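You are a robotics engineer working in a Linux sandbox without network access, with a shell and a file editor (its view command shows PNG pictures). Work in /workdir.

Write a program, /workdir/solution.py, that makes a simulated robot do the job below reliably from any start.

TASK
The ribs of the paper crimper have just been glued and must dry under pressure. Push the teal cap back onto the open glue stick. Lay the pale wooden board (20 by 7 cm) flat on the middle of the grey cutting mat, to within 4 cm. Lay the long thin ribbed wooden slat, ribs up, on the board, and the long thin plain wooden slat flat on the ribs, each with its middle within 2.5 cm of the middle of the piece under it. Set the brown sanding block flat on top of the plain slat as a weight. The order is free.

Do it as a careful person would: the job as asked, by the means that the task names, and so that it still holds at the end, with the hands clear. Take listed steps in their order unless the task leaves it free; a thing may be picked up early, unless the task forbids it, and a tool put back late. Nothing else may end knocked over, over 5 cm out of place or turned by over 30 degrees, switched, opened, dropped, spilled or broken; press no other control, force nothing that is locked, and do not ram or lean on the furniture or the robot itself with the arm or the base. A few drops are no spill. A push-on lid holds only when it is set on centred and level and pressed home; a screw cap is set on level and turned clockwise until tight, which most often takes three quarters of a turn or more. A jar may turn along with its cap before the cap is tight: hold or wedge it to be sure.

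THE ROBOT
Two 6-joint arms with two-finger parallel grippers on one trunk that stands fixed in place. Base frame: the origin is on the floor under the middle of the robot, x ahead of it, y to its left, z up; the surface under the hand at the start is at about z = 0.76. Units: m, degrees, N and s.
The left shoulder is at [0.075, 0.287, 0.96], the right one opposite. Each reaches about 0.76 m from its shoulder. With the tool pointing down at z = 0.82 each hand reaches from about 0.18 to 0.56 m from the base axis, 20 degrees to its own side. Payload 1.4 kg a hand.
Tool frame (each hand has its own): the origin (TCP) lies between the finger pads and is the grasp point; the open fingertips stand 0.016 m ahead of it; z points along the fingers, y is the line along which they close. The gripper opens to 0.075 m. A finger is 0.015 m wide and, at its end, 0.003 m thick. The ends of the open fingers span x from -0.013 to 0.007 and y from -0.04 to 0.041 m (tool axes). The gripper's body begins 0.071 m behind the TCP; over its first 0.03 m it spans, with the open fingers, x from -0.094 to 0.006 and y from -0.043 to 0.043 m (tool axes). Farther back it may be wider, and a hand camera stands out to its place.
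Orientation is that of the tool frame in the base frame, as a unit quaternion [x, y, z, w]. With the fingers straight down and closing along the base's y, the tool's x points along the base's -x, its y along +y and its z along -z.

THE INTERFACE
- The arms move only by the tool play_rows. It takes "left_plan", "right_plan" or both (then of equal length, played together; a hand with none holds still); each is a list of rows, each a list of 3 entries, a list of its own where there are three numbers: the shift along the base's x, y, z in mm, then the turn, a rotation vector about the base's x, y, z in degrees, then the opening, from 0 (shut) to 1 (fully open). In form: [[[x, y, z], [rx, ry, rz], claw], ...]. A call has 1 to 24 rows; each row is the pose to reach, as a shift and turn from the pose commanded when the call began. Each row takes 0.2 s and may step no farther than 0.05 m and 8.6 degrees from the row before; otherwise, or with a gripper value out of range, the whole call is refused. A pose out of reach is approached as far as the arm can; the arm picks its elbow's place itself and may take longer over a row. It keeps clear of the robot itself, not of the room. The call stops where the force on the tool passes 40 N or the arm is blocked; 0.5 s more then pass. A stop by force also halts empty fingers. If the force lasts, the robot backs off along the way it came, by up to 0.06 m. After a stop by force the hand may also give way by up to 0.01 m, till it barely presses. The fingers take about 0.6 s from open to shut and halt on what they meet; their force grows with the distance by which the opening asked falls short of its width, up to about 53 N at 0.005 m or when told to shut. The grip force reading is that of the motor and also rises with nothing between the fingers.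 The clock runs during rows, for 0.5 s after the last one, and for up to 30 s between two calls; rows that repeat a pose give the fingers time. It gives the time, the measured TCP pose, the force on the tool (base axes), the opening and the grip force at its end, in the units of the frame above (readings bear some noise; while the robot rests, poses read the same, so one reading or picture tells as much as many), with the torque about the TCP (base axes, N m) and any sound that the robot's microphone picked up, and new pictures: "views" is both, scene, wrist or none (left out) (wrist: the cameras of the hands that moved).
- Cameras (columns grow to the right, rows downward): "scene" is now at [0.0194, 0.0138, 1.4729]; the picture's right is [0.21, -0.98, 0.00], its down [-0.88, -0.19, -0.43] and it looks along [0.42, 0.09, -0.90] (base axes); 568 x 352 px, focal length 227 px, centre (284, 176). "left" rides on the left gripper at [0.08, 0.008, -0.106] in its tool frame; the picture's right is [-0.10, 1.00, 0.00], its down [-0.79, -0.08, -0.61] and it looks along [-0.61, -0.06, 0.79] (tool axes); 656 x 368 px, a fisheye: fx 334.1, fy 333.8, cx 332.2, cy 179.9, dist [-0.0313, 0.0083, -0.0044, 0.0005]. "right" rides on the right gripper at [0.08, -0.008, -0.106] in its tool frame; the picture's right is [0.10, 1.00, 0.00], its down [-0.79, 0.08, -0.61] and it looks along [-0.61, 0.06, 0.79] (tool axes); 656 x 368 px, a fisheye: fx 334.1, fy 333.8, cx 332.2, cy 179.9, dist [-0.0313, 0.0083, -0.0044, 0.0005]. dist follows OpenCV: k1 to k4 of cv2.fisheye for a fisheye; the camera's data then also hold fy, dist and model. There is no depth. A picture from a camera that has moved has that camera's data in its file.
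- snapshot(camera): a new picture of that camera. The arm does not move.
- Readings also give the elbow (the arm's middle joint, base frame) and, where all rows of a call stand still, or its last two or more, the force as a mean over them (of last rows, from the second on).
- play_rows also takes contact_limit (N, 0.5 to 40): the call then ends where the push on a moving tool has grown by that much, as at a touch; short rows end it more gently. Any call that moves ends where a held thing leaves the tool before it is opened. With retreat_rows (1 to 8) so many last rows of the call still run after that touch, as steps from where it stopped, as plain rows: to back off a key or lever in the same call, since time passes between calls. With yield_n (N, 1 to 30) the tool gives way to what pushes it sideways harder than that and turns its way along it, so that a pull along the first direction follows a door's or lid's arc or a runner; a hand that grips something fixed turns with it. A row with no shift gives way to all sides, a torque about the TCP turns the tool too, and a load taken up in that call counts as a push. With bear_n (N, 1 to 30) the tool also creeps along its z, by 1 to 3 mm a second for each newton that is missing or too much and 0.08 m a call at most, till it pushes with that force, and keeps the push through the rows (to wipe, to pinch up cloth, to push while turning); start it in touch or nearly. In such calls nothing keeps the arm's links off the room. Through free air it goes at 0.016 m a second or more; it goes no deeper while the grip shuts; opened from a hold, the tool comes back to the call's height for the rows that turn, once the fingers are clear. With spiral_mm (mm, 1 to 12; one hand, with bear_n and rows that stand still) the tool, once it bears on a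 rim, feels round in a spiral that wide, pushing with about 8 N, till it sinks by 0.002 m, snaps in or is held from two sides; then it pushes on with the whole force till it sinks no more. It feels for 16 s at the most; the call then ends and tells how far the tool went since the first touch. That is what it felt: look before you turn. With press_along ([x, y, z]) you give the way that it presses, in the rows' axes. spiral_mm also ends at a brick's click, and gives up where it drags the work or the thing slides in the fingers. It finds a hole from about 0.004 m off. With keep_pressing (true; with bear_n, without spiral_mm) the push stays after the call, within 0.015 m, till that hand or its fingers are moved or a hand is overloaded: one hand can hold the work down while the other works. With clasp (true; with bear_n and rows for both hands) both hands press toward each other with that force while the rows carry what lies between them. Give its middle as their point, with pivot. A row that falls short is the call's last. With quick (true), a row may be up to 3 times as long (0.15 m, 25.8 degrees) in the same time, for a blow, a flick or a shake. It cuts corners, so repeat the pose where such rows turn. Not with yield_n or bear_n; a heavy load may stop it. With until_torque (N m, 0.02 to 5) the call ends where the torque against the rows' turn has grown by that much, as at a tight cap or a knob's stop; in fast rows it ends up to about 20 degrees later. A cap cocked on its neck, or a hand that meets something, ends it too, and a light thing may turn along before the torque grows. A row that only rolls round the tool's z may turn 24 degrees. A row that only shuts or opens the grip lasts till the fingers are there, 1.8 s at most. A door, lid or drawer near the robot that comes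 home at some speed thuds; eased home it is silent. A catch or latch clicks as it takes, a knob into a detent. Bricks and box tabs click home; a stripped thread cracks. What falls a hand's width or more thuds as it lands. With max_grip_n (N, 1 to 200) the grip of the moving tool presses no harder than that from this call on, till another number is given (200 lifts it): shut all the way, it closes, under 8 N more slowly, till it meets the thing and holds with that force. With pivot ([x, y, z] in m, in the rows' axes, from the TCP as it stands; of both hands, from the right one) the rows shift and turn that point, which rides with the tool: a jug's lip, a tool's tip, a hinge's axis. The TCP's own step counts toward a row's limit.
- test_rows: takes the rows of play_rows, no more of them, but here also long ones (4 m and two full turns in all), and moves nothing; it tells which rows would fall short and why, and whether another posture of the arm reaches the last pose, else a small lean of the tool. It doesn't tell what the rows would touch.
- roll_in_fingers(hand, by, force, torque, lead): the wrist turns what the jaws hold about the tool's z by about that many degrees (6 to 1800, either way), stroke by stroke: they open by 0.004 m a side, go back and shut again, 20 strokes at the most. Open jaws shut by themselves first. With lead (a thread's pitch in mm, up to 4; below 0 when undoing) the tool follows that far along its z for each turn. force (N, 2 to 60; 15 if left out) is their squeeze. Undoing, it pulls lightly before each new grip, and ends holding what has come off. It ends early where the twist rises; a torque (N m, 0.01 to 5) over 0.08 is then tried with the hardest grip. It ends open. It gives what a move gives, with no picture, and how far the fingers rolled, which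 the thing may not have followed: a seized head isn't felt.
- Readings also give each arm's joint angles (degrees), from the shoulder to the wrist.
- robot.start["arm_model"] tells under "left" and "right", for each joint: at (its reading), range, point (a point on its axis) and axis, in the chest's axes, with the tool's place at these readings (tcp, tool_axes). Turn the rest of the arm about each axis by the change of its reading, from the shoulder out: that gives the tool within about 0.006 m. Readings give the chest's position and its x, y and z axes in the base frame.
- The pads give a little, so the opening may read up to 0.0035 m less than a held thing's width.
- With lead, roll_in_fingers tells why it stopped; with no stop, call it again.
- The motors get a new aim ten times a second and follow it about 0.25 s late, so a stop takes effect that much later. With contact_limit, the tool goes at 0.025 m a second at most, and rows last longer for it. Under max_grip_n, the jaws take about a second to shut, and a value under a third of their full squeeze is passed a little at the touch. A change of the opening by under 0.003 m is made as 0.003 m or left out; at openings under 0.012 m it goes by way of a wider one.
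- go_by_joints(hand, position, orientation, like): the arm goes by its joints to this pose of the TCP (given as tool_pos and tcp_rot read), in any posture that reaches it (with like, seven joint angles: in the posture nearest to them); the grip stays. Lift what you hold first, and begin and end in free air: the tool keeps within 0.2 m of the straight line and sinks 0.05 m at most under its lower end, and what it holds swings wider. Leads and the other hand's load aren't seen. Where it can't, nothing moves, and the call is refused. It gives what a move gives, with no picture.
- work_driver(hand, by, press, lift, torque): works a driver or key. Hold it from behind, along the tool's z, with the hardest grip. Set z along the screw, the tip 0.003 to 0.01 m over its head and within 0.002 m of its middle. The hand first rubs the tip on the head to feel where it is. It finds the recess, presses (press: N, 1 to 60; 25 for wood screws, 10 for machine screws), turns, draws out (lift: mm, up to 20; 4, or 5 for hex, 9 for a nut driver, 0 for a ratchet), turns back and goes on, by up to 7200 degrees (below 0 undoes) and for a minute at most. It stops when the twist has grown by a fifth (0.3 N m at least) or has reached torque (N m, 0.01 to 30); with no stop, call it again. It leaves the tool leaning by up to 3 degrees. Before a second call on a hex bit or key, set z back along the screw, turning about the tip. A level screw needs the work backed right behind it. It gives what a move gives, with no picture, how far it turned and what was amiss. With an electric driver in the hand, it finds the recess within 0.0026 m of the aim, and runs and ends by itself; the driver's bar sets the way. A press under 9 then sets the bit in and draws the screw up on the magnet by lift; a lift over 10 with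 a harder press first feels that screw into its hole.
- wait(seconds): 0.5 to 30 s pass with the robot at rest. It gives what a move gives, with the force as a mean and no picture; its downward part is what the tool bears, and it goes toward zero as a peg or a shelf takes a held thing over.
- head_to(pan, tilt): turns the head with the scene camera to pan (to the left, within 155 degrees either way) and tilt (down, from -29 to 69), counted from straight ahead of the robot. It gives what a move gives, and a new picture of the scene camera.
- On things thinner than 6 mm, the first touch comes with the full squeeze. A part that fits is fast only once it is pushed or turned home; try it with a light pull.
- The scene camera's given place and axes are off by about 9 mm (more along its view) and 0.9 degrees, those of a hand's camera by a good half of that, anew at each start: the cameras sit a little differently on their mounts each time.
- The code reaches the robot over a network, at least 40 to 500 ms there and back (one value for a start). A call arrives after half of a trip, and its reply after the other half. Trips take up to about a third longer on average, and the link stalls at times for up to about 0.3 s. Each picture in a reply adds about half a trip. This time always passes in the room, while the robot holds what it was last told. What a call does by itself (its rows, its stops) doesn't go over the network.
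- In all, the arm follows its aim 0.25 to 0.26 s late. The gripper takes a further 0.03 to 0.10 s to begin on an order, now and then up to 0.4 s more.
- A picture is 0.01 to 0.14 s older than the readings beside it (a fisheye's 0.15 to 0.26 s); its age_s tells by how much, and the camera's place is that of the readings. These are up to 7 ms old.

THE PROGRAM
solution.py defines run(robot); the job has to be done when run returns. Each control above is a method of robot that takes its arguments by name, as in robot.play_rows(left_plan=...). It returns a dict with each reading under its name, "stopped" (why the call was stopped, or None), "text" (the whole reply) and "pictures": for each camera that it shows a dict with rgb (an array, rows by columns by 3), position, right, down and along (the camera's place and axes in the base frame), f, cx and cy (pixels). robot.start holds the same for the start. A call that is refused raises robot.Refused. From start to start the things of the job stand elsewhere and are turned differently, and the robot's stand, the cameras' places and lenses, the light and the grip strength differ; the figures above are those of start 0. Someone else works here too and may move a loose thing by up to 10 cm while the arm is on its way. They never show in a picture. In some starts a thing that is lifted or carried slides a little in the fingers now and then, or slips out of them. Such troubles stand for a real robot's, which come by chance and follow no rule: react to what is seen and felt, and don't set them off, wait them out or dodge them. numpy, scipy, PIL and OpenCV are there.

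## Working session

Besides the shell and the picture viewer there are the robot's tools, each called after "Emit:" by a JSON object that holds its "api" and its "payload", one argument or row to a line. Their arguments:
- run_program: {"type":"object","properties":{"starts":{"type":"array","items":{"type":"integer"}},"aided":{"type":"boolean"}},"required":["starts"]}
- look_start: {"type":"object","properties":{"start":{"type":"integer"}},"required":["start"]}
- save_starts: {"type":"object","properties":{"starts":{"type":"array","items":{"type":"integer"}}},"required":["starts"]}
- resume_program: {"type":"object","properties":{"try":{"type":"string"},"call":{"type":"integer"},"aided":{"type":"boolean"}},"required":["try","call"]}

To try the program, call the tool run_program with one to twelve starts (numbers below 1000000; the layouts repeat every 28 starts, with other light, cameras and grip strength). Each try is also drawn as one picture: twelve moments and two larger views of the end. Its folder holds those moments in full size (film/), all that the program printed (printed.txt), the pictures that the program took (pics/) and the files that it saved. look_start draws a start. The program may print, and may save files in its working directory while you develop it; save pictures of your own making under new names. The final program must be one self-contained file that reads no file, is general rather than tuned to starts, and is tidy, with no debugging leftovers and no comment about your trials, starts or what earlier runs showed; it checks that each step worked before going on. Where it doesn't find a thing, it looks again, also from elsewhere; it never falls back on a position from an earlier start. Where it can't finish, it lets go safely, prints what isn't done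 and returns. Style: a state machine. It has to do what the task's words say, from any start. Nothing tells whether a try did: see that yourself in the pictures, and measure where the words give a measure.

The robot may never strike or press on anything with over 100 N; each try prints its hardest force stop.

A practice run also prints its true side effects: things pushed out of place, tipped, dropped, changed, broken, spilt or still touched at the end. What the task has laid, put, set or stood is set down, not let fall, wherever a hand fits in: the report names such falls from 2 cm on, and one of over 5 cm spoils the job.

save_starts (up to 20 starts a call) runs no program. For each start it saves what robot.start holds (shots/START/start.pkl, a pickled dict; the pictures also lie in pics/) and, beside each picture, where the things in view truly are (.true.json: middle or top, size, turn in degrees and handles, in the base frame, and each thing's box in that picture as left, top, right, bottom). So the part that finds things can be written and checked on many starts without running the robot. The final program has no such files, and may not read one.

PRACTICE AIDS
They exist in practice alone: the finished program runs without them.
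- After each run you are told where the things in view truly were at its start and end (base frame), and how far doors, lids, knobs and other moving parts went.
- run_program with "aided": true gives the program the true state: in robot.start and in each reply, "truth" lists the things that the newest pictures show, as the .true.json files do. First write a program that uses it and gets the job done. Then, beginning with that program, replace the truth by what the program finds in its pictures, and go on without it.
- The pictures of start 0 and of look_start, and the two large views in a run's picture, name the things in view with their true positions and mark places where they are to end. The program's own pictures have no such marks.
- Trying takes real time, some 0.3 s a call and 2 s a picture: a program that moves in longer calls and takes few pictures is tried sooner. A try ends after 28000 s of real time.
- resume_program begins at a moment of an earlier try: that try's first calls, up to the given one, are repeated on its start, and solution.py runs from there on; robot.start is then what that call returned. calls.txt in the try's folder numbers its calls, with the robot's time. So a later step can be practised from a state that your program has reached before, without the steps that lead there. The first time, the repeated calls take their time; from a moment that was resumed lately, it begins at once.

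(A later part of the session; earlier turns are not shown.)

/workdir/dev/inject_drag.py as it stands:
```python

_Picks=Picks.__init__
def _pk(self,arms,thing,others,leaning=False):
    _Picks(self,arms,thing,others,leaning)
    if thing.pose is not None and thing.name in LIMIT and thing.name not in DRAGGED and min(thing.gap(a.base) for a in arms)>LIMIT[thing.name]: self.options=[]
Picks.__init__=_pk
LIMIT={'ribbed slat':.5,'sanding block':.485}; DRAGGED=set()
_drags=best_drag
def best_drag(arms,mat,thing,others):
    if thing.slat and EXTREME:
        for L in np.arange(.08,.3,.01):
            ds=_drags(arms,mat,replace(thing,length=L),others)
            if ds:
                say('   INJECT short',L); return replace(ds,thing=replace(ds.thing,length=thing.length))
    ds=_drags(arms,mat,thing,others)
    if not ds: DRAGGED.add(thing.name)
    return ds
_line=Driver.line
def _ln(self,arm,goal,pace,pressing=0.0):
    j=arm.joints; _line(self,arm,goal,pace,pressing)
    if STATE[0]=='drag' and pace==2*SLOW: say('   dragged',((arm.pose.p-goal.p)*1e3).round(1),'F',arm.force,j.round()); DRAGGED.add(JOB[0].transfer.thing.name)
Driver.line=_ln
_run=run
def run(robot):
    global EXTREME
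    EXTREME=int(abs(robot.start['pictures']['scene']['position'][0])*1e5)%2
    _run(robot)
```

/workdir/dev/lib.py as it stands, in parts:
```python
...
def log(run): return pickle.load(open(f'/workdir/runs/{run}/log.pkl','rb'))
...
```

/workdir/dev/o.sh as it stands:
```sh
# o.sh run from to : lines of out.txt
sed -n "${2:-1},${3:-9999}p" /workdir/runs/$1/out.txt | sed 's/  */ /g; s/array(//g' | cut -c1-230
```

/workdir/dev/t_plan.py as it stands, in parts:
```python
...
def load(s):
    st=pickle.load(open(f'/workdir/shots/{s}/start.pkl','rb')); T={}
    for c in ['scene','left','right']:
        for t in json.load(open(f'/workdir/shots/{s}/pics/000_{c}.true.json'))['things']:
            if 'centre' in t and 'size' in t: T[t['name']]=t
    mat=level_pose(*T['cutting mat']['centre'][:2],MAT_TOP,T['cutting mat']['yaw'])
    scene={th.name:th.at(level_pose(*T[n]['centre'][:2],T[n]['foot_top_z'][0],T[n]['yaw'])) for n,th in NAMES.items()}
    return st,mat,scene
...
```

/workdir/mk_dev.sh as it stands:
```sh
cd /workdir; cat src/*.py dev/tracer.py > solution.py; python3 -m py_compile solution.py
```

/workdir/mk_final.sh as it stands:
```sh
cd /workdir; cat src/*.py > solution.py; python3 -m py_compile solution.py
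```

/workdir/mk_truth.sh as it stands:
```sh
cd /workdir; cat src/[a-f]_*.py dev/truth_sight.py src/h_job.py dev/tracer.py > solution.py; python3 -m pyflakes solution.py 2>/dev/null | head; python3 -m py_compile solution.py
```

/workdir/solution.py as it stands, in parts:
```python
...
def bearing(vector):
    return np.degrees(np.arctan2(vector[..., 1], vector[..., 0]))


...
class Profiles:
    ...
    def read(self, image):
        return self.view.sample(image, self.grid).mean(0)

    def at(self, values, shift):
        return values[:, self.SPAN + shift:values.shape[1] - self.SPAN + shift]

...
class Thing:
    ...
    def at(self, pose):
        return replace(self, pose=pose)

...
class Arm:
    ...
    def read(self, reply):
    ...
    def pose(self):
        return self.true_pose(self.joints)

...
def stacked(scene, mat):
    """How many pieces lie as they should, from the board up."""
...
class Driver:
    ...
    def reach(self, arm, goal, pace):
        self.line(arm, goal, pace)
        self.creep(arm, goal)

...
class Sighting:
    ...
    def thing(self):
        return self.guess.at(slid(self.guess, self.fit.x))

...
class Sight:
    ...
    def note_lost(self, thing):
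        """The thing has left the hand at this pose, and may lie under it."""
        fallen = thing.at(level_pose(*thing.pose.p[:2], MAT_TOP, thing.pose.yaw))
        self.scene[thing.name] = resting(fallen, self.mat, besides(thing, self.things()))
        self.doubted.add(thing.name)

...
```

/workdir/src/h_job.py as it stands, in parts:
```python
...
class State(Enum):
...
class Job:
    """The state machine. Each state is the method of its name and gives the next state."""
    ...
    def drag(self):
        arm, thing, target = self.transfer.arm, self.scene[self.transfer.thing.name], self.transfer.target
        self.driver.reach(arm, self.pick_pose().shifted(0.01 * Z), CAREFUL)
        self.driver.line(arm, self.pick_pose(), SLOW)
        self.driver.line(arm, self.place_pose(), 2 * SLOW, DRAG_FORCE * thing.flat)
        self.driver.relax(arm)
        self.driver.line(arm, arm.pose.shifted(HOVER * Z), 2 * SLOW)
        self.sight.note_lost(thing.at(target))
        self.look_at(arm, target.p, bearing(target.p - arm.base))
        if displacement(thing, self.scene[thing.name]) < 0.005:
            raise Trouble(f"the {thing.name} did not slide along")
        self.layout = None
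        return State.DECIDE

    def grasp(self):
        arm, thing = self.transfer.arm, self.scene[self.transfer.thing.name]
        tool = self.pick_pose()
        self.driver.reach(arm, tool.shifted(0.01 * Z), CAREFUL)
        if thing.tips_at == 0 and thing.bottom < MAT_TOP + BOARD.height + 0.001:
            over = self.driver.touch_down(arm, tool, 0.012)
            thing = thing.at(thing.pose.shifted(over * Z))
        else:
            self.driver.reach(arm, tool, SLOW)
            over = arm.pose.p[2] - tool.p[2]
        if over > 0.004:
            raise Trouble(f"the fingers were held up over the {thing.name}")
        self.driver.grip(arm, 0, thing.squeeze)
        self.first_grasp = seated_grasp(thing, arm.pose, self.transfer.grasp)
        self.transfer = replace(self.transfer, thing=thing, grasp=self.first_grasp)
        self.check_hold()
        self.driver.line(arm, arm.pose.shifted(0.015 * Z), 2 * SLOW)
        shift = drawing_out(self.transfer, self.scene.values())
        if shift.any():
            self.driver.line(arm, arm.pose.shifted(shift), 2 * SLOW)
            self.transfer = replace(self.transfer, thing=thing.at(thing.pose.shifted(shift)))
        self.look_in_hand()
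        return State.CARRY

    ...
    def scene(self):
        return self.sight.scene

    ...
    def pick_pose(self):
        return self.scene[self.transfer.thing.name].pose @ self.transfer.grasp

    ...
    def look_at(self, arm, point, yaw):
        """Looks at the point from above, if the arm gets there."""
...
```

```bash
cd /workdir && for s in 9 14 55 15 54 35; do echo $s; sh dev/o.sh 044_start$s | grep '^==\|^!!\|INJ\|drag\|disturbed' | cut -c1-150; done
```

```text
9
== cap right tilt -0 lean 0 off -0 cost 0.7 [ 0.337 -0.025 0.762] -45 -> [ 0.325 -0.079 0.832] -60 12s t=42 call 12
== board right tilt 25 lean 0 off -21 cost 0.6 [ 0.46 -0.148 0.762] 39 -> [0.521 0.015 0.762] -10 46s t=144 call 61
== ribbed slat right tilt 45 lean 0 off -107 cost -3.8 [ 0.773 -0.115 0.76 ] 45 -> [ 0.716 -0.058 0.76 ] 45 1s t=230 call 95
 dragged [ 5.4 -6.3 -1.2] F [6. 0.3 0.7] [ 5. 72. 46. 16. 88. -4.]
 dragged [-1.5 1.5 -4.6] F [ 0.7 -0.6 -2.5] [12. 59. 74. 2. 95. 1.]
 look 24 r drag 230/231 j0.9 ~ribbed79 *ribbed[1. 1.6 0.5 0.1 0. ] 
== ribbed slat right tilt 45 lean 0 off -96 cost 3.8 [ 0.762 -0.1 0.76 ] 38 -> [0.519 0.014 0.774] -10 29s t=273 call 112
== plain slat left tilt 20 lean 0 off -19 cost 0.3 [0.289 0.133 0.76 ] -135 -> [0.521 0.014 0.779] -10 7s t=378 call 157
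== sanding block left tilt 45 lean 0 off -2 cost -1.0 [0.581 0.116 0.762] -78 -> [0.542 0.108 0.762] -78 4s t=508 call 204
 dragged [ 1.5 1.6 -1.8] F [ 5. -0.8 -1.6] [16. 55. 74. 7. 90. 1.]
 dragged [-0.3 -0.2 -3.9] F [ 0.1 0.2 -2.8] [18. 48. 88. -1. 91. 2.]
 look 48 l drag 292/306 j1.1 ~sandin25 *sandin[ 0.7 0.3 0. -0.1 0. ] 
== sanding block left tilt 25 lean 0 off -5 cost 0.6 [0.566 0.112 0.762] -78 -> [0.517 0.014 0.782] -11 19s t=548 call 220
14
== cap right tilt 14 lean 0 off -3 cost 0.1 [ 0.341 -0.017 0.762] -45 -> [0.424 0.035 0.832] -105 4s t=45 call 13
== board right tilt 30 lean 0 off -22 cost 1.3 [ 0.505 -0.148 0.762] -111 -> [0.526 0.025 0.762] -80 82s t=153 call 62
== ribbed slat right tilt 45 lean 0 off -102 cost -4.9 [ 0.78 -0.151 0.76 ] 45 -> [ 0.709 -0.081 0.76 ] 45 1s t=245 call 94
 dragged [ 5.8 -7.6 -1.1] F [ 4.2 -0.2 0.1] [ 0. 69. 53. 12. 86. -0.]
 dragged [-1.9 0.7 -4.6] F [ 1.6 0.3 -2.8] [ 9. 53. 86. -7. 95. 6.]
 look 22 r drag 244/245 j1.5 ~ribbed101 *ribbed[1.3 0.4 0.5 0.3 0. ] 
== ribbed slat right tilt 35 lean 0 off -110 cost 3.0 [ 0.763 -0.13 0.76 ] 34 -> [0.524 0.024 0.774] 100 23s t=294 call 113
== plain slat left tilt 20 lean 0 off -34 cost 0.4 [0.437 0.232 0.76 ] 46 -> [0.524 0.023 0.779] -80 13s t=386 call 150
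!! decide Trouble('there is no way to move the sanding block') call 194
== sanding block left tilt 20 lean 13 off -4 cost 4.4 [0.61 0.164 0.762] -96 -> [0.596 0.226 0.762] -60 17s t=560 call 206
== sanding block left tilt 25 lean 0 off -5 cost 0.6 [0.593 0.226 0.762] -59 -> [0.523 0.023 0.782] -80 2s t=641 call 240
55
== cap right tilt 14 lean 0 off -3 cost 0.1 [ 0.303 -0.063 0.762] -45 -> [0.355 0. 0.832] -135 5s t=42 call 11
== sanding block left tilt 14 lean 0 off -3 cost 0.8 [0.469 0.068 0.762] -67 -> [0.497 0.114 0.762] -45 58s t=146 call 63
== board right tilt 14 lean 0 off -3 cost 0.1 [ 0.486 -0.128 0.762] -108 -> [ 0.488 -0.023 0.762] 140 4s t=249 call 95
== ribbed slat right tilt 45 lean -0 off -94 cost -5.0 [ 0.748 -0.208 0.76 ] 45 -> [ 0.677 -0.137 0.76 ] 45 1s t=326 call 129
 dragged [ 1.8 -6.2 -2.4] F [ 4.8 -0.6 -0.6] [-3. 59. 72. 1. 89. 0.]
 dragged [-1.9 0.5 -4.1] F [-0.1 0.1 -1.9] [ 6. 47. 98. -13. 97. 7.]
 look 30 r drag 208/208 j1.4 ~ribbed100 *ribbed[ 0.1 0.3 0.5 -0. 0. ] 
== ribbed slat right tilt 20 lean 0 off -137 cost 4.5 [ 0.729 -0.185 0.76 ] 33 -> [ 0.486 -0.024 0.774] -40 6s t=372 call 146
== plain slat right tilt 25 lean 0 off 24 cost 0.7 [0.289 0.186 0.76 ] -135 -> [ 0.486 -0.024 0.779] 140 70s t=463 call 187
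== sanding block left tilt 14 lean 0 off -3 cost 0.1 [0.495 0.114 0.762] -45 -> [ 0.484 -0.023 0.782] -40 9s t=581 call 231
15
== cap left tilt 14 lean 0 off -2 cost 0.1 [ 0.312 -0.017 0.762] -46 -> [0.431 0.154 0.832] -60 5s t=41 call 11
== board right tilt 20 lean 0 off -21 cost 0.4 [ 0.486 -0.049 0.762] 31 -> [0.497 0.021 0.762] 0 66s t=136 call 66
!! decide Trouble('there is no way to move the ribbed slat') call 100
== ribbed slat right tilt 40 lean 0 off -96 cost 3.1 [ 0.718 -0.041 0.76 ] 44 -> [0.495 0.02 0.774] -0 11s t=280 call 110
== plain slat left tilt 25 lean 0 off -49 cost 0.8 [0.375 0.206 0.76 ] 44 -> [0.496 0.022 0.779] -0 38s t=369 call 154
== sanding block left tilt 20 lean 0 off -4 cost 0.2 [0.572 0.169 0.762] -36 -> [0.494 0.022 0.782] -0 25s t=495 call 197
54
== cap left tilt 20 lean 0 off -1 cost 0.2 [ 0.307 -0.061 0.762] -45 -> [0.519 0.053 0.832] 30 8s t=40 call 11
== board right tilt 14 lean 0 off -3 cost 0.1 [ 0.502 -0.072 0.762] -70 -> [ 0.473 -0.041 0.762] 150 67s t=118 call 57
== ribbed slat right tilt 45 lean 0 off -103 cost -3.0 [ 0.696 -0.154 0.76 ] 45 -> [ 0.653 -0.112 0.76 ] 45 1s t=225 call 96
 dragged [ 0.8 -4.8 -2.3] F [ 4.6 -0.1 -0.1] [ 0. 48. 94. -10. 83. -3.]
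 dragged [-2.1 1.3 -2.7] F [ 1. -0.6 -3.3] [ 6. 42. 107. -18. 88. 2.]
 look 24 r drag 245/245 j1.0 ~ribbed61 *ribbed[ 0.2 -0. 0.5 -0.3 0. ] 
== ribbed slat right tilt 30 lean 0 off -50 cost 1.3 [ 0.691 -0.149 0.76 ] 41 -> [ 0.471 -0.041 0.774] -30 19s t=260 call 112
== plain slat left tilt 14 lean 0 off -18 cost 0.1 [0.45 0.242 0.76 ] 45 -> [ 0.472 -0.041 0.779] -30 6s t=348 call 153
== sanding block left tilt 45 lean 0 off -2 cost -1.1 [0.618 0.102 0.762] -85 -> [0.578 0.098 0.762] -85 3s t=439 call 197
 disturbed [('sanding block', 61)]
!! decide Trouble('there is no way to move the sanding block') call 204
== sanding block left tilt 45 lean 0 off -28 cost 5.7 [0.599 0.042 0.762] -87 -> [ 0.472 -0.041 0.782] -30 22s t=509 call 216
35
== cap right tilt -0 lean 0 off -0 cost 0.7 [ 0.355 -0.058 0.762] -45 -> [ 0.301 -0.061 0.832] -15 3s t=57 call 16
== board left tilt 35 lean 0 off -23 cost 1.6 [ 0.52 -0.098 0.762] -75 -> [ 0.54 -0.019 0.762] -20 21s t=153 call 64
== ribbed slat right tilt 35 lean 0 off -80 cost 2.2 [ 0.661 -0.294 0.76 ] 45 -> [ 0.538 -0.018 0.774] -20 7s t=234 call 98
== plain slat left tilt 25 lean 0 off -20 cost 0.5 [0.333 0.059 0.76 ] -135 -> [ 0.538 -0.017 0.779] 160 15s t=333 call 141
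== sanding block left tilt 30 lean 0 off -6 cost 0.8 [0.586 0.155 0.762] -54 -> [ 0.537 -0.017 0.782] -20 10s t=419 call 179
```

```bash
cd /workdir && python3 - <<'E'
def sub(f,a,b):
    s=open(f).read(); assert s.count(a)==1,(f,a,s.count(a)); open(f,'w').write(s.replace(a,b))
sub('src/h_job.py','''        arm, thing, target = self.transfer.arm, self.scene[self.transfer.thing.name], self.transfer.target
        self.driver.reach(arm, self.pick_pose()''','''        arm, thing = self.transfer.arm, self.scene[self.transfer.thing.name]
        self.driver.reach(arm, self.pick_pose()''')
sub('src/h_job.py','''        self.sight.note_lost(thing.at(target))
        self.look_at(arm, target.p, bearing(target.p - arm.base))
''','''        self.sight.note_lost(thing)
        self.look_at(arm, self.transfer.target.p, bearing(thing.pose.p - arm.base))
''')
sub('dev/inject_drag.py',"int(abs(robot.start['pictures']['scene']['position'][0])*1e5)%2","1")
sub('dev/inject_drag.py',",'sanding block':.485","")
E
sh mk_dev.sh && cat dev/inject_drag.py >> solution.py && cat >> solution.py <<'E'
_dec=Job.decide
def _d(self):
    if stacked(self.scene,self.sight.mat)>=2: return State.DONE
    return _dec(self)
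Job.decide=_d
E
python3 -m py_compile solution.py
```

```text
(no output)
```

Emit:
{"api": "run_program", "payload": {
  "starts": [37,42,83,29],
  "aided": true
}}

```text
start 37: the program ran to its end; ended at 518 s after 236 calls; force stops 0; side effects: none; picture: runs/045_start37/film.png
truly, at the start (base frame, m): glue stick middle [0.321, -0.075, 0.806], turned -129.0 degrees; scrap board middle [0.456, -0.144, 0.768], turned -141.0 degrees; cutting mat top [0.517, 0.019, 0.762], turned -45.0 degrees; three-rib crimper slat middle [0.771, -0.112, 0.762], turned 45.0 degrees; spare slat middle [0.286, 0.138, 0.762], turned 45.0 degrees; sanding block middle [0.578, 0.12, 0.777], turned 102.0 degrees; glue stick cap middle [0.332, -0.021, 0.774], turned -45.0 degrees; cutting mat middle [0.517, 0.019, 0.761], turned -45.0 degrees
truly, at the end (base frame, m): glue stick middle [0.321, -0.075, 0.806], turned -129.0 degrees; scrap board middle [0.515, 0.019, 0.768], turned 171.0 degrees; cutting mat top [0.517, 0.019, 0.762], turned -45.0 degrees; three-rib crimper slat middle [0.518, 0.02, 0.776], turned -9.0 degrees; spare slat middle [0.286, 0.138, 0.762], turned 45.0 degrees; sanding block middle [0.578, 0.12, 0.777], turned 102.0 degrees; cutting mat middle [0.517, 0.019, 0.761], turned -45.0 degrees; glue stick cap middle [0.321, -0.075, 0.844], turned -60.0 degrees
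truly, parts that move: pen button slides from 0 (shut) to 5 (open) mm: -0 at the start, -0 to -0 on the way, -0 at the end; spring clamp arm turns from 0 (shut) to 36 (open) degrees: -0 at the start, -0 to -0 on the way, -0 at the end; spring clamp arm turns from 0 (shut) to 36 (open) degrees: -0 at the start, -0 to -0 on the way, -0 at the end; spring clamp arm turns from 0 (shut) to 36 (open) degrees: -0 at the start, -0 to -0 on the way, -0 at the end
CARRY: the board has been moved

start 42: the program ran to its end; ended at 384 s after 161 calls; force stops 0; side effects: none; picture: runs/045_start42/film.png
truly, at the start (base frame, m): glue stick middle [0.415, 0.029, 0.806], turned -59.0 degrees; scrap board middle [0.494, -0.153, 0.768], turned -112.0 degrees; cutting mat top [0.517, 0.019, 0.762], turned -45.0 degrees; three-rib crimper slat middle [0.772, -0.161, 0.762], turned 45.0 degrees; spare slat middle [0.43, 0.228, 0.762], turned 45.0 degrees; sanding block middle [0.602, 0.157, 0.777], turned 83.0 degrees; glue stick cap middle [0.332, -0.021, 0.774], turned -45.0 degrees; cutting mat middle [0.517, 0.019, 0.761], turned -45.0 degrees
truly, at the end (base frame, m): glue stick middle [0.415, 0.029, 0.806], turned -59.0 degrees; scrap board middle [0.514, -0.008, 0.768], turned -160.0 degrees; cutting mat top [0.517, 0.019, 0.762], turned -45.0 degrees; three-rib crimper slat middle [0.513, -0.008, 0.776], turned 20.0 degrees; spare slat middle [0.43, 0.228, 0.762], turned 45.0 degrees; sanding block middle [0.602, 0.157, 0.777], turned 83.0 degrees; glue stick cap middle [0.415, 0.029, 0.844], turned -107.0 degrees; cutting mat middle [0.517, 0.019, 0.761], turned -45.0 degrees; ballpoint pen middle [0.7, -0.37, 0.768], turned -144.0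 degrees; pen button middle [0.647, -0.409, 0.767], slid to -0.0 (shut 0.0, open 0.005)
truly, parts that move: pen button slides from 0 (shut) to 5 (open) mm: -0 at the start, -0 to -0 on the way, -0 at the end; spring clamp arm turns from 0 (shut) to 36 (open) degrees: -0 at the start, -0 to -0 on the way, -0 at the end

start 83: the program ran to its end; ended at 418 s after 197 calls; force stops 0; side effects: none; picture: runs/045_start83/film.png
truly, at the start (base frame, m): glue stick middle [0.349, 0.006, 0.806], turned 163.0 degrees; scrap board middle [0.479, -0.122, 0.768], turned 72.0 degrees; cutting mat top [0.482, -0.017, 0.762], turned -45.0 degrees; three-rib crimper slat middle [0.743, -0.203, 0.762], turned 45.0 degrees; spare slat middle [0.283, 0.192, 0.762], turned 45.0 degrees; sanding block middle [0.462, 0.075, 0.777], turned -67.0 degrees; glue stick cap middle [0.297, -0.057, 0.774], turned -45.0 degrees; cutting mat middle [0.482, -0.017, 0.761], turned -45.0 degrees
truly, at the end (base frame, m): glue stick middle [0.349, 0.006, 0.806], turned 163.0 degrees; scrap board middle [0.481, -0.016, 0.768], turned -40.0 degrees; cutting mat top [0.482, -0.017, 0.762], turned -45.0 degrees; three-rib crimper slat middle [0.48, -0.015, 0.776], turned -40.0 degrees; spare slat middle [0.283, 0.192, 0.762], turned 45.0 degrees; sanding block middle [0.488, 0.122, 0.777], turned -45.0 degrees; glue stick cap middle [0.349, 0.006, 0.844], turned -135.0 degrees; cutting mat middle [0.482, -0.017, 0.761], turned -45.0 degrees
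truly, parts that move: pen button slides from 0 (shut) to 5 (open) mm: -0 at the start, -0 to -0 on the way, -0 at the end; spring clamp arm turns from 0 (shut) to 36 (open) degrees: -0 at the start, -0 to -0 on the way, -0 at the end; spring clamp arm turns from 0 (shut) to 36 (open) degrees: -0 at the start, -0 to -0 on the way, -0 at the end; spring clamp arm turns from 0 (shut) to 36 (open) degrees: -0 at the start, -0 to -0 on the way, -0 at the end

start 29: the program ran to its end; ended at 402 s after 188 calls; force stops 0; side effects: none; picture: runs/045_start29/film.png
truly, at the start (base frame, m): glue stick middle [0.392, 0.072, 0.806], turned -90.0 degrees; scrap board middle [0.482, -0.166, 0.768], turned 35.0 degrees; cutting mat top [0.517, 0.019, 0.762], turned -45.0 degrees; three-rib crimper slat middle [0.731, -0.16, 0.762], turned 45.0 degrees; spare slat middle [0.385, 0.142, 0.762], turned 45.0 degrees; sanding block middle [0.598, 0.078, 0.777], turned 16.0 degrees; glue stick cap middle [0.332, -0.021, 0.774], turned -45.0 degrees; cutting mat middle [0.517, 0.019, 0.761], turned -45.0 degrees
truly, at the end (base frame, m): glue stick middle [0.392, 0.072, 0.806], turned -90.0 degrees; scrap board middle [0.502, 0.018, 0.768], turned 31.0 degrees; cutting mat top [0.517, 0.019, 0.762], turned -45.0 degrees; three-rib crimper slat middle [0.501, 0.018, 0.776], turned 31.0 degrees; spare slat middle [0.385, 0.142, 0.762], turned 45.0 degrees; sanding block middle [0.546, 0.176, 0.777], turned 15.0 degrees; glue stick cap middle [0.392, 0.072, 0.844], turned -44.0 degrees; cutting mat middle [0.517, 0.019, 0.761], turned -45.0 degrees
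truly, parts that move: pen button slides from 0 (shut) to 5 (open) mm: -0 at the start, -0 to -0 on the way, -0 at the end; spring clamp arm turns from 0 (shut) to 36 (open) degrees: -0 at the start, -0 to -0 on the way, -0 at the end; spring clamp arm turns from 0 (shut) to 36 (open) degrees: -0 at the start, -0 to -0 on the way, -0 at the end; spring clamp arm turns from 0 (shut) to 36 (open) degrees: -0 at the start, -0 to -0 on the way, -0 at the end
```

```bash
cd /workdir && for s in 37 42 83 29; do echo $s; sh dev/o.sh 045_start$s | grep '^== rib\|^!!\|INJ\|drag\|disturbed\|HEARD/STOP [^p]' | cut -c1-150; done
```

```text
37
 INJECT short 0.20999999999999996
== ribbed slat right tilt -0 lean 50 off 52 cost -3.7 [ 0.755 -0.113 0.76 ] 44 -> [ 0.699 -0.056 0.76 ] 44 4s t=239 call 103
 dragged [ 5.4 -12. -2.2] F [ 5.9 -0.2 -0.5] [ 2. 76. 50. 5. 83. 82.]
 dragged [-2.9 0. -7.4] F [ 4.8 1.4 -2.8] [ 8. 64. 78. -12. 90. 87.]
 look 23 r drag 205/238 j1.6 board[ 60. -13. 0. -0. 0.] ~ribbed37 *ribbed[0.9 2.2 0.5 0.6 0. ] 
== ribbed slat right tilt 45 lean 0 off -96 cost 3.9 [ 0.742 -0.094 0.76 ] 40 -> [0.504 0.019 0.774] -10 4s t=289 call 124
!! carry Trouble('the board has been moved') call 150
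== ribbed slat right tilt 45 lean 0 off -96 cost 3.9 [ 0.742 -0.095 0.76 ] 39 -> [0.503 0.019 0.774] -10 3s t=432 call 192
42
 INJECT short 0.20999999999999996
== ribbed slat right tilt -0 lean 50 off 57 cost -4.4 [ 0.775 -0.142 0.76 ] 45 -> [ 0.704 -0.072 0.76 ] 45 3s t=242 call 98
 dragged [ 3. -7.8 -1.6] F [ 5.5 -1.3 -0.5] [-3. 73. 57. -1. 81. 87.]
 dragged [-2.9 -0.4 -6.2] F [ 5.3 0.4 -2.8] [ 5. 58. 90. -20. 90. 93.]
 look 24 r drag 208/208 j1.2 ~ribbed64 *ribbed[-0.1 0. 0.5 -0.4 0. ] 
== ribbed slat right tilt 35 lean 0 off -125 cost 3.4 [ 0.746 -0.109 0.76 ] 39 -> [0.518 0.005 0.774] 20 10s t=307 call 125
83
 INJECT short 0.08
== ribbed slat right tilt -0 lean 50 off 5 cost -4.0 [ 0.743 -0.203 0.76 ] 44 -> [ 0.674 -0.13 0.76 ] 44 1s t=303 call 134
 dragged [ 3.3 -7.8 -2.2] F [ 6. -0.2 0.8] [-0. 81. 38. 7. 84. 86.]
 dragged [-2. -0.5 -6.8] F [ 5.6 -0.6 -2.3] [ 7. 64. 78. -15. 92. 93.]
 look 30 r drag 188/192 j2.4 ~ribbed59 *ribbed[ 0.2 -0.4 0.5 -0.3 0. ] 
== ribbed slat right tilt 25 lean 0 off -123 cost 4.3 [ 0.705 -0.16 0.76 ] 44 -> [ 0.479 -0.013 0.774] -40 5s t=348 call 155
29
 INJECT short 0.08
== ribbed slat right tilt -0 lean 50 off 5 cost -4.0 [ 0.725 -0.16 0.76 ] -135 -> [ 0.655 -0.089 0.76 ] -135 1s t=288 call 131
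 dragged [ 4.8 -8.4 -0.6] F [ 6. -0.4 -0.8] [ 3. 80. 42. 7. 82. 81.]
 dragged [-3.7 -1. -8.4] F [ 3.2 -0.2 -3. ] [ 11. 64. 77. -14. 89. 87.]
 look 31 r drag 253/264 j2.3 ~ribbed62 *ribbed[-0.7 0.5 0.5 0.3 0. ] 
== ribbed slat right tilt 35 lean 0 off -66 cost 1.8 [ 0.688 -0.117 0.76 ] -136 -> [0.5 0.019 0.774] -150 2s t=334 call 152
```

```bash
cd /workdir && sh dev/o.sh 045_start37 | sed -n '/== board/,$p' | cut -c1-130 | sed -n '8,36p'; python3 - <<'E'
import pickle
L=pickle.load(open('/workdir/runs/045_start37/log.pkl','rb'))
for k in range(19,26):
    e=L[k]; print(k,e['tag'],e['call'],e['T']['scrap board']['centre'],e['T']['scrap board']['yaw'],e.get('tool',[0])[0])
E
```

```text
 touch [-0.7 -0.1 -0.2] aim depth -0.6 F [0.6 1.6 1.7]
 look 19 r relea 330/332 j1.0 *board[-0.3 -0.8 0. -0.3 0. ] 
 look 20 r relea 399/407 j0.7 *board[-0.5 -0.8 0. -0.2 0. ] 
 placed (target-true) [-2. -0.3 0. -0.4 0. ]
 INJECT short 0.20999999999999996
== ribbed slat right tilt -0 lean 50 off 52 cost -3.7 [ 0.755 -0.113 0.76 ] 44 -> [ 0.699 -0.056 0.76 ] 44 4s t=239 call 103
 look 21 r appro 149/151 j3.1 *ribbed[0.6 3.2 0.5 0.2 0. ] 
 look 22 r appro 0/0 j0.0 *ribbed[1.1 1.4 0.5 0.5 0. ] 
 dragged [ 5.4 -12. -2.2] F [ 5.9 -0.2 -0.5] [ 2. 76. 50. 5. 83. 82.]
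 dragged [-2.9 0. -7.4] F [ 4.8 1.4 -2.8] [ 8. 64. 78. -12. 90. 87.]
 look 23 r drag 205/238 j1.6 board[ 60. -13. 0. -0. 0.] ~ribbed37 *ribbed[0.9 2.2 0.5 0.6 0. ] 
== ribbed slat right tilt 45 lean 0 off -96 cost 3.9 [ 0.742 -0.094 0.76 ] 40 -> [0.504 0.019 0.774] -10 4s t=289 call 124
 look 24 r appro 318/350 j1.2 board[ 60. -13. 0. -0. 0.] *ribbed[0.5 1.7 0.5 0.3 0. ] 
 look 25 r appro 105/140 j1.7 board[ 60. -13. 0. -0. 0.] *ribbed[-0.2 1.8 0.5 -0. 0. ] 
 touch [0. 0.1 0.2] aim depth -11.7 F [-1.3 -0.3 2.3]
 look 26 r grasp 76/121 j0.0 board[ 60. -13. 0. -0. 0.] *ribbed[ 1. 1.6 0.6 -0.1 1. ] op18.2 
 look 27 r carry 62/86 j0.0 board[ 60. -13. 0. -0. 0.] *ribbed[-0.3 2.9 0.4 -0.5 1. ] op18.2 
 look 28 r carry 121/139 j2.5 board[ 60. -13. 0. -0. 0.] *ribbed[-1. -0. 0.8 0.1 1. ] op18.2 
 look 29 r carry 229/258 j1.2 ~board62 *ribbed[-2. -0.6 0.3 0.3 1. ] op18.2 
!! carry Trouble('the board has been moved') call 150
 touch [ 0.2 -1. -1.2] aim depth -13.5 F [1.8 0.7 1.3]
 look 30 s surve 
== board left tilt 30 lean 0 off -38 cost 1.7 [ 0.561 -0.004 0.762] -10 -> [0.505 0.018 0.762] -10 10s t=369 call 160
 look 31 l appro 349/355 j1.4 *board[-0.3 -0.5 0. -0.2 0. ] 
 look 32 l appro 219/219 j2.4 *board[ 0.2 -0.7 0. -0. 0. ] 
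 look 33 l grasp 183/183 j0.8 *board[-0.6 -0.6 -0.3 0. 1. ] op58.9 
 look 34 l carry 249/252 j1.4 *board[-0. -0.6 -0. -0.3 1. ] op58.9 
 look 35 l set_d 261/261 j0.6 *board[-0.2 -0.4 -0.3 -0.4 1. ] op58.9 
 touch [-0.7 1.9 -0.2] aim depth -9.9 F [-1.3 0. 3. ]
19 release 100 [0.515, 0.019, 0.768] 171.0 [0.4809739  0.02108293 0.81909739]
20 release 103 [0.515, 0.019, 0.768] 171.0 [0.41087264 0.03503156 0.90101657]
21 approach 106 [0.515, 0.019, 0.768] 171.0 [ 0.60485936 -0.187841    0.90121431]
22 approach 111 [0.515, 0.019, 0.768] 171.0 [ 0.72430616 -0.21619753  0.81474967]
23 drag 124 [0.573, -0.003, 0.768] 171.0 [ 0.55010963 -0.09688276  0.90046898]
24 approach 127 [0.573, -0.003, 0.768] 171.0 [ 0.5997037  -0.21378591  0.90263119]
25 approach 131 [0.573, -0.003, 0.768] 171.0 [ 0.66588085 -0.15711512  0.81853395]
```

```bash
cd /workdir && sh mk_final.sh && cp -r src old/src_ctx11 && wc -l solution.py && awk 'length>120{print FNR}' solution.py; python3 -m pyflakes solution.py 2>&1 | head; diff -r old/src_ctx10 src | grep '^[<>]' | cut -c1-135; grep -n "truth\|open(\|pickle" solution.py
```

```text
2171 solution.py
python3.13: No module named pyflakes
>     APPROACH -> DRAG -> DECIDE             when a thing lies too far out to be grasped
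> def slid(thing, x):
>     """A lying thing's pose after a shift along and across itself and a turn."""
>     return thing.pose @ level_pose(x[0], x[1], 0, x[2])
> 
> 
>     def give(self, newtons):
>         """How far the joints' aims must lie beyond the joints for the tool to press straight down with this force."""
>         tool, points, axes = self.chain(self.joints)
>         return np.degrees(np.cross(axes, tool.p - points) @ (-newtons * Z) / JOINT_STIFFNESS)
> 
> DRAG_ANGLES = ((0, 45, 0), (-90, 0, 50), (90, 0, -50))
> EASY_REACH = 0.48
> 
> 
> class Drag(Transfer):
>     """The shut fingers come down behind the thing and draw it nearer."""
> 
> 
> def best_drag(arms, mat, thing, others):
>     """How to draw a far thing nearer, short of the mat's edge and of other things; None if there is no way."""
>     if thing.round or thing.bottom > MAT_TOP + 0.001 or any(thing.gap(arm.base) < EASY_REACH for arm in arms):
>         return None
>     hand, obstacles, found = Body.of_hand(0), in_the_way(thing, others), []
>     edges = [Thing("mat", *2 * MAT_HALF, 0, pose=mat)] if thing.bottom < MAT_TOP - 0.001 else []
>     for arm, (yaw, tilt, lean), length in itertools.product(arms, DRAG_ANGLES, (0.04, 0.06, 0.08, 0.1)):
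>         end, side, _ = np.sign(thing.pose.inverse().apply(arm.base))
>         inward = side * thing.pose.R[:, 1]
>         edge = thing.pose.apply([end * (thing.length / 2 - 0.02) * thing.slat, -side * thing.width / 2, 0])
>         axes = tool_axes(bearing(edge - arm.base) + yaw, tilt, lean)
>         places = edge - np.arange(0.008, 0.045, 0.004)[:, None] * inward - axes @ FINGERTIP
>         places[:, 2] = max(thing.top - 0.008, thing.bottom) + tips_below(axes, 0)
>         tools, moved = Pose(places, axes), thing.at(thing.pose.shifted(length * inward))
>         cost = rate(arm, tools, hand, [thing, *obstacles]) + rate(arm, tools.shifted(length * inward), hand, obstacles)
>         if cost.min() < np.inf and all(moved.gap_to(other) > 0 for other in obstacles + edges):
>             grasp = thing.pose.inverse() @ tools[cost.argmin()]
>             found.append(Drag(arm, replace(thing, opening=0), grasp, moved.pose, cost.min() - 50 * length))
>     return min(found, key=lambda drag: drag.cost, default=None)
<     def follow(self, arm, poses, pace):
>     def follow(self, arm, poses, pace, pressing=0.0):
<                 aims.append(joints + lead)
>                 aims.append(joints + lead + arm.give(pressing))
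<     def line(self, arm, goal, pace):
>     def line(self, arm, goal, pace, pressing=0.0):
<         self.follow(arm, start.nudged(np.linspace(0, 1, 13)[1:, None] * goal.minus(start)), pace)
>         self.follow(arm, start.nudged(np.linspace(0, 1, 13)[1:, None] * goal.minus(start)), pace, pressing)
<         tool, points, axes = arm.chain(arm.joints)
<         self.steer(arm, arm.aim + np.degrees(np.cross(axes, tool.p - points) @ (-more * Z) / JOINT_STIFFNESS), pose)
>         self.steer(arm, arm.aim + arm.give(more), pose)
< def slid(thing, x):
<     """A lying thing's pose after a shift along and across itself and a turn."""
<     return thing.pose @ level_pose(x[0], x[1], 0, x[2])
< 
< 
> DRAG_FORCE = 2.0
>     DRAG = auto()
<         return State.DECIDE if self.disturbed() else State.GRASP
>         if self.disturbed():
>             return State.DECIDE
>         return State.DRAG if isinstance(self.transfer, Drag) else State.GRASP
> 
>     def drag(self):
>         arm, thing = self.transfer.arm, self.scene[self.transfer.thing.name]
>         self.driver.reach(arm, self.pick_pose().shifted(0.01 * Z), CAREFUL)
>         self.driver.line(arm, self.pick_pose(), SLOW)
>         self.driver.line(arm, self.place_pose(), 2 * SLOW, DRAG_FORCE * thing.flat)
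>         self.driver.relax(arm)
>         self.driver.line(arm, arm.pose.shifted(HOVER * Z), 2 * SLOW)
>         self.sight.note_lost(thing)
>         self.look_at(arm, self.transfer.target.p, bearing(thing.pose.p - arm.base))
>         if displacement(thing, self.scene[thing.name]) < 0.005:
>             raise Trouble(f"the {thing.name} did not slide along")
>         self.layout = None
>         return State.DECIDE
<         transfer = self.best(transfers)
>         """The best of the transfers; without one, a thing that lies too far out is drawn nearer first."""
>         thing = self.scene[thing.name]
>         transfer = self.best(transfers) or best_drag(self.arms, self.sight.mat, thing, self.scene.values())
<             self.sight.distrust(self.scene[thing.name])
>             self.sight.distrust(thing)
```

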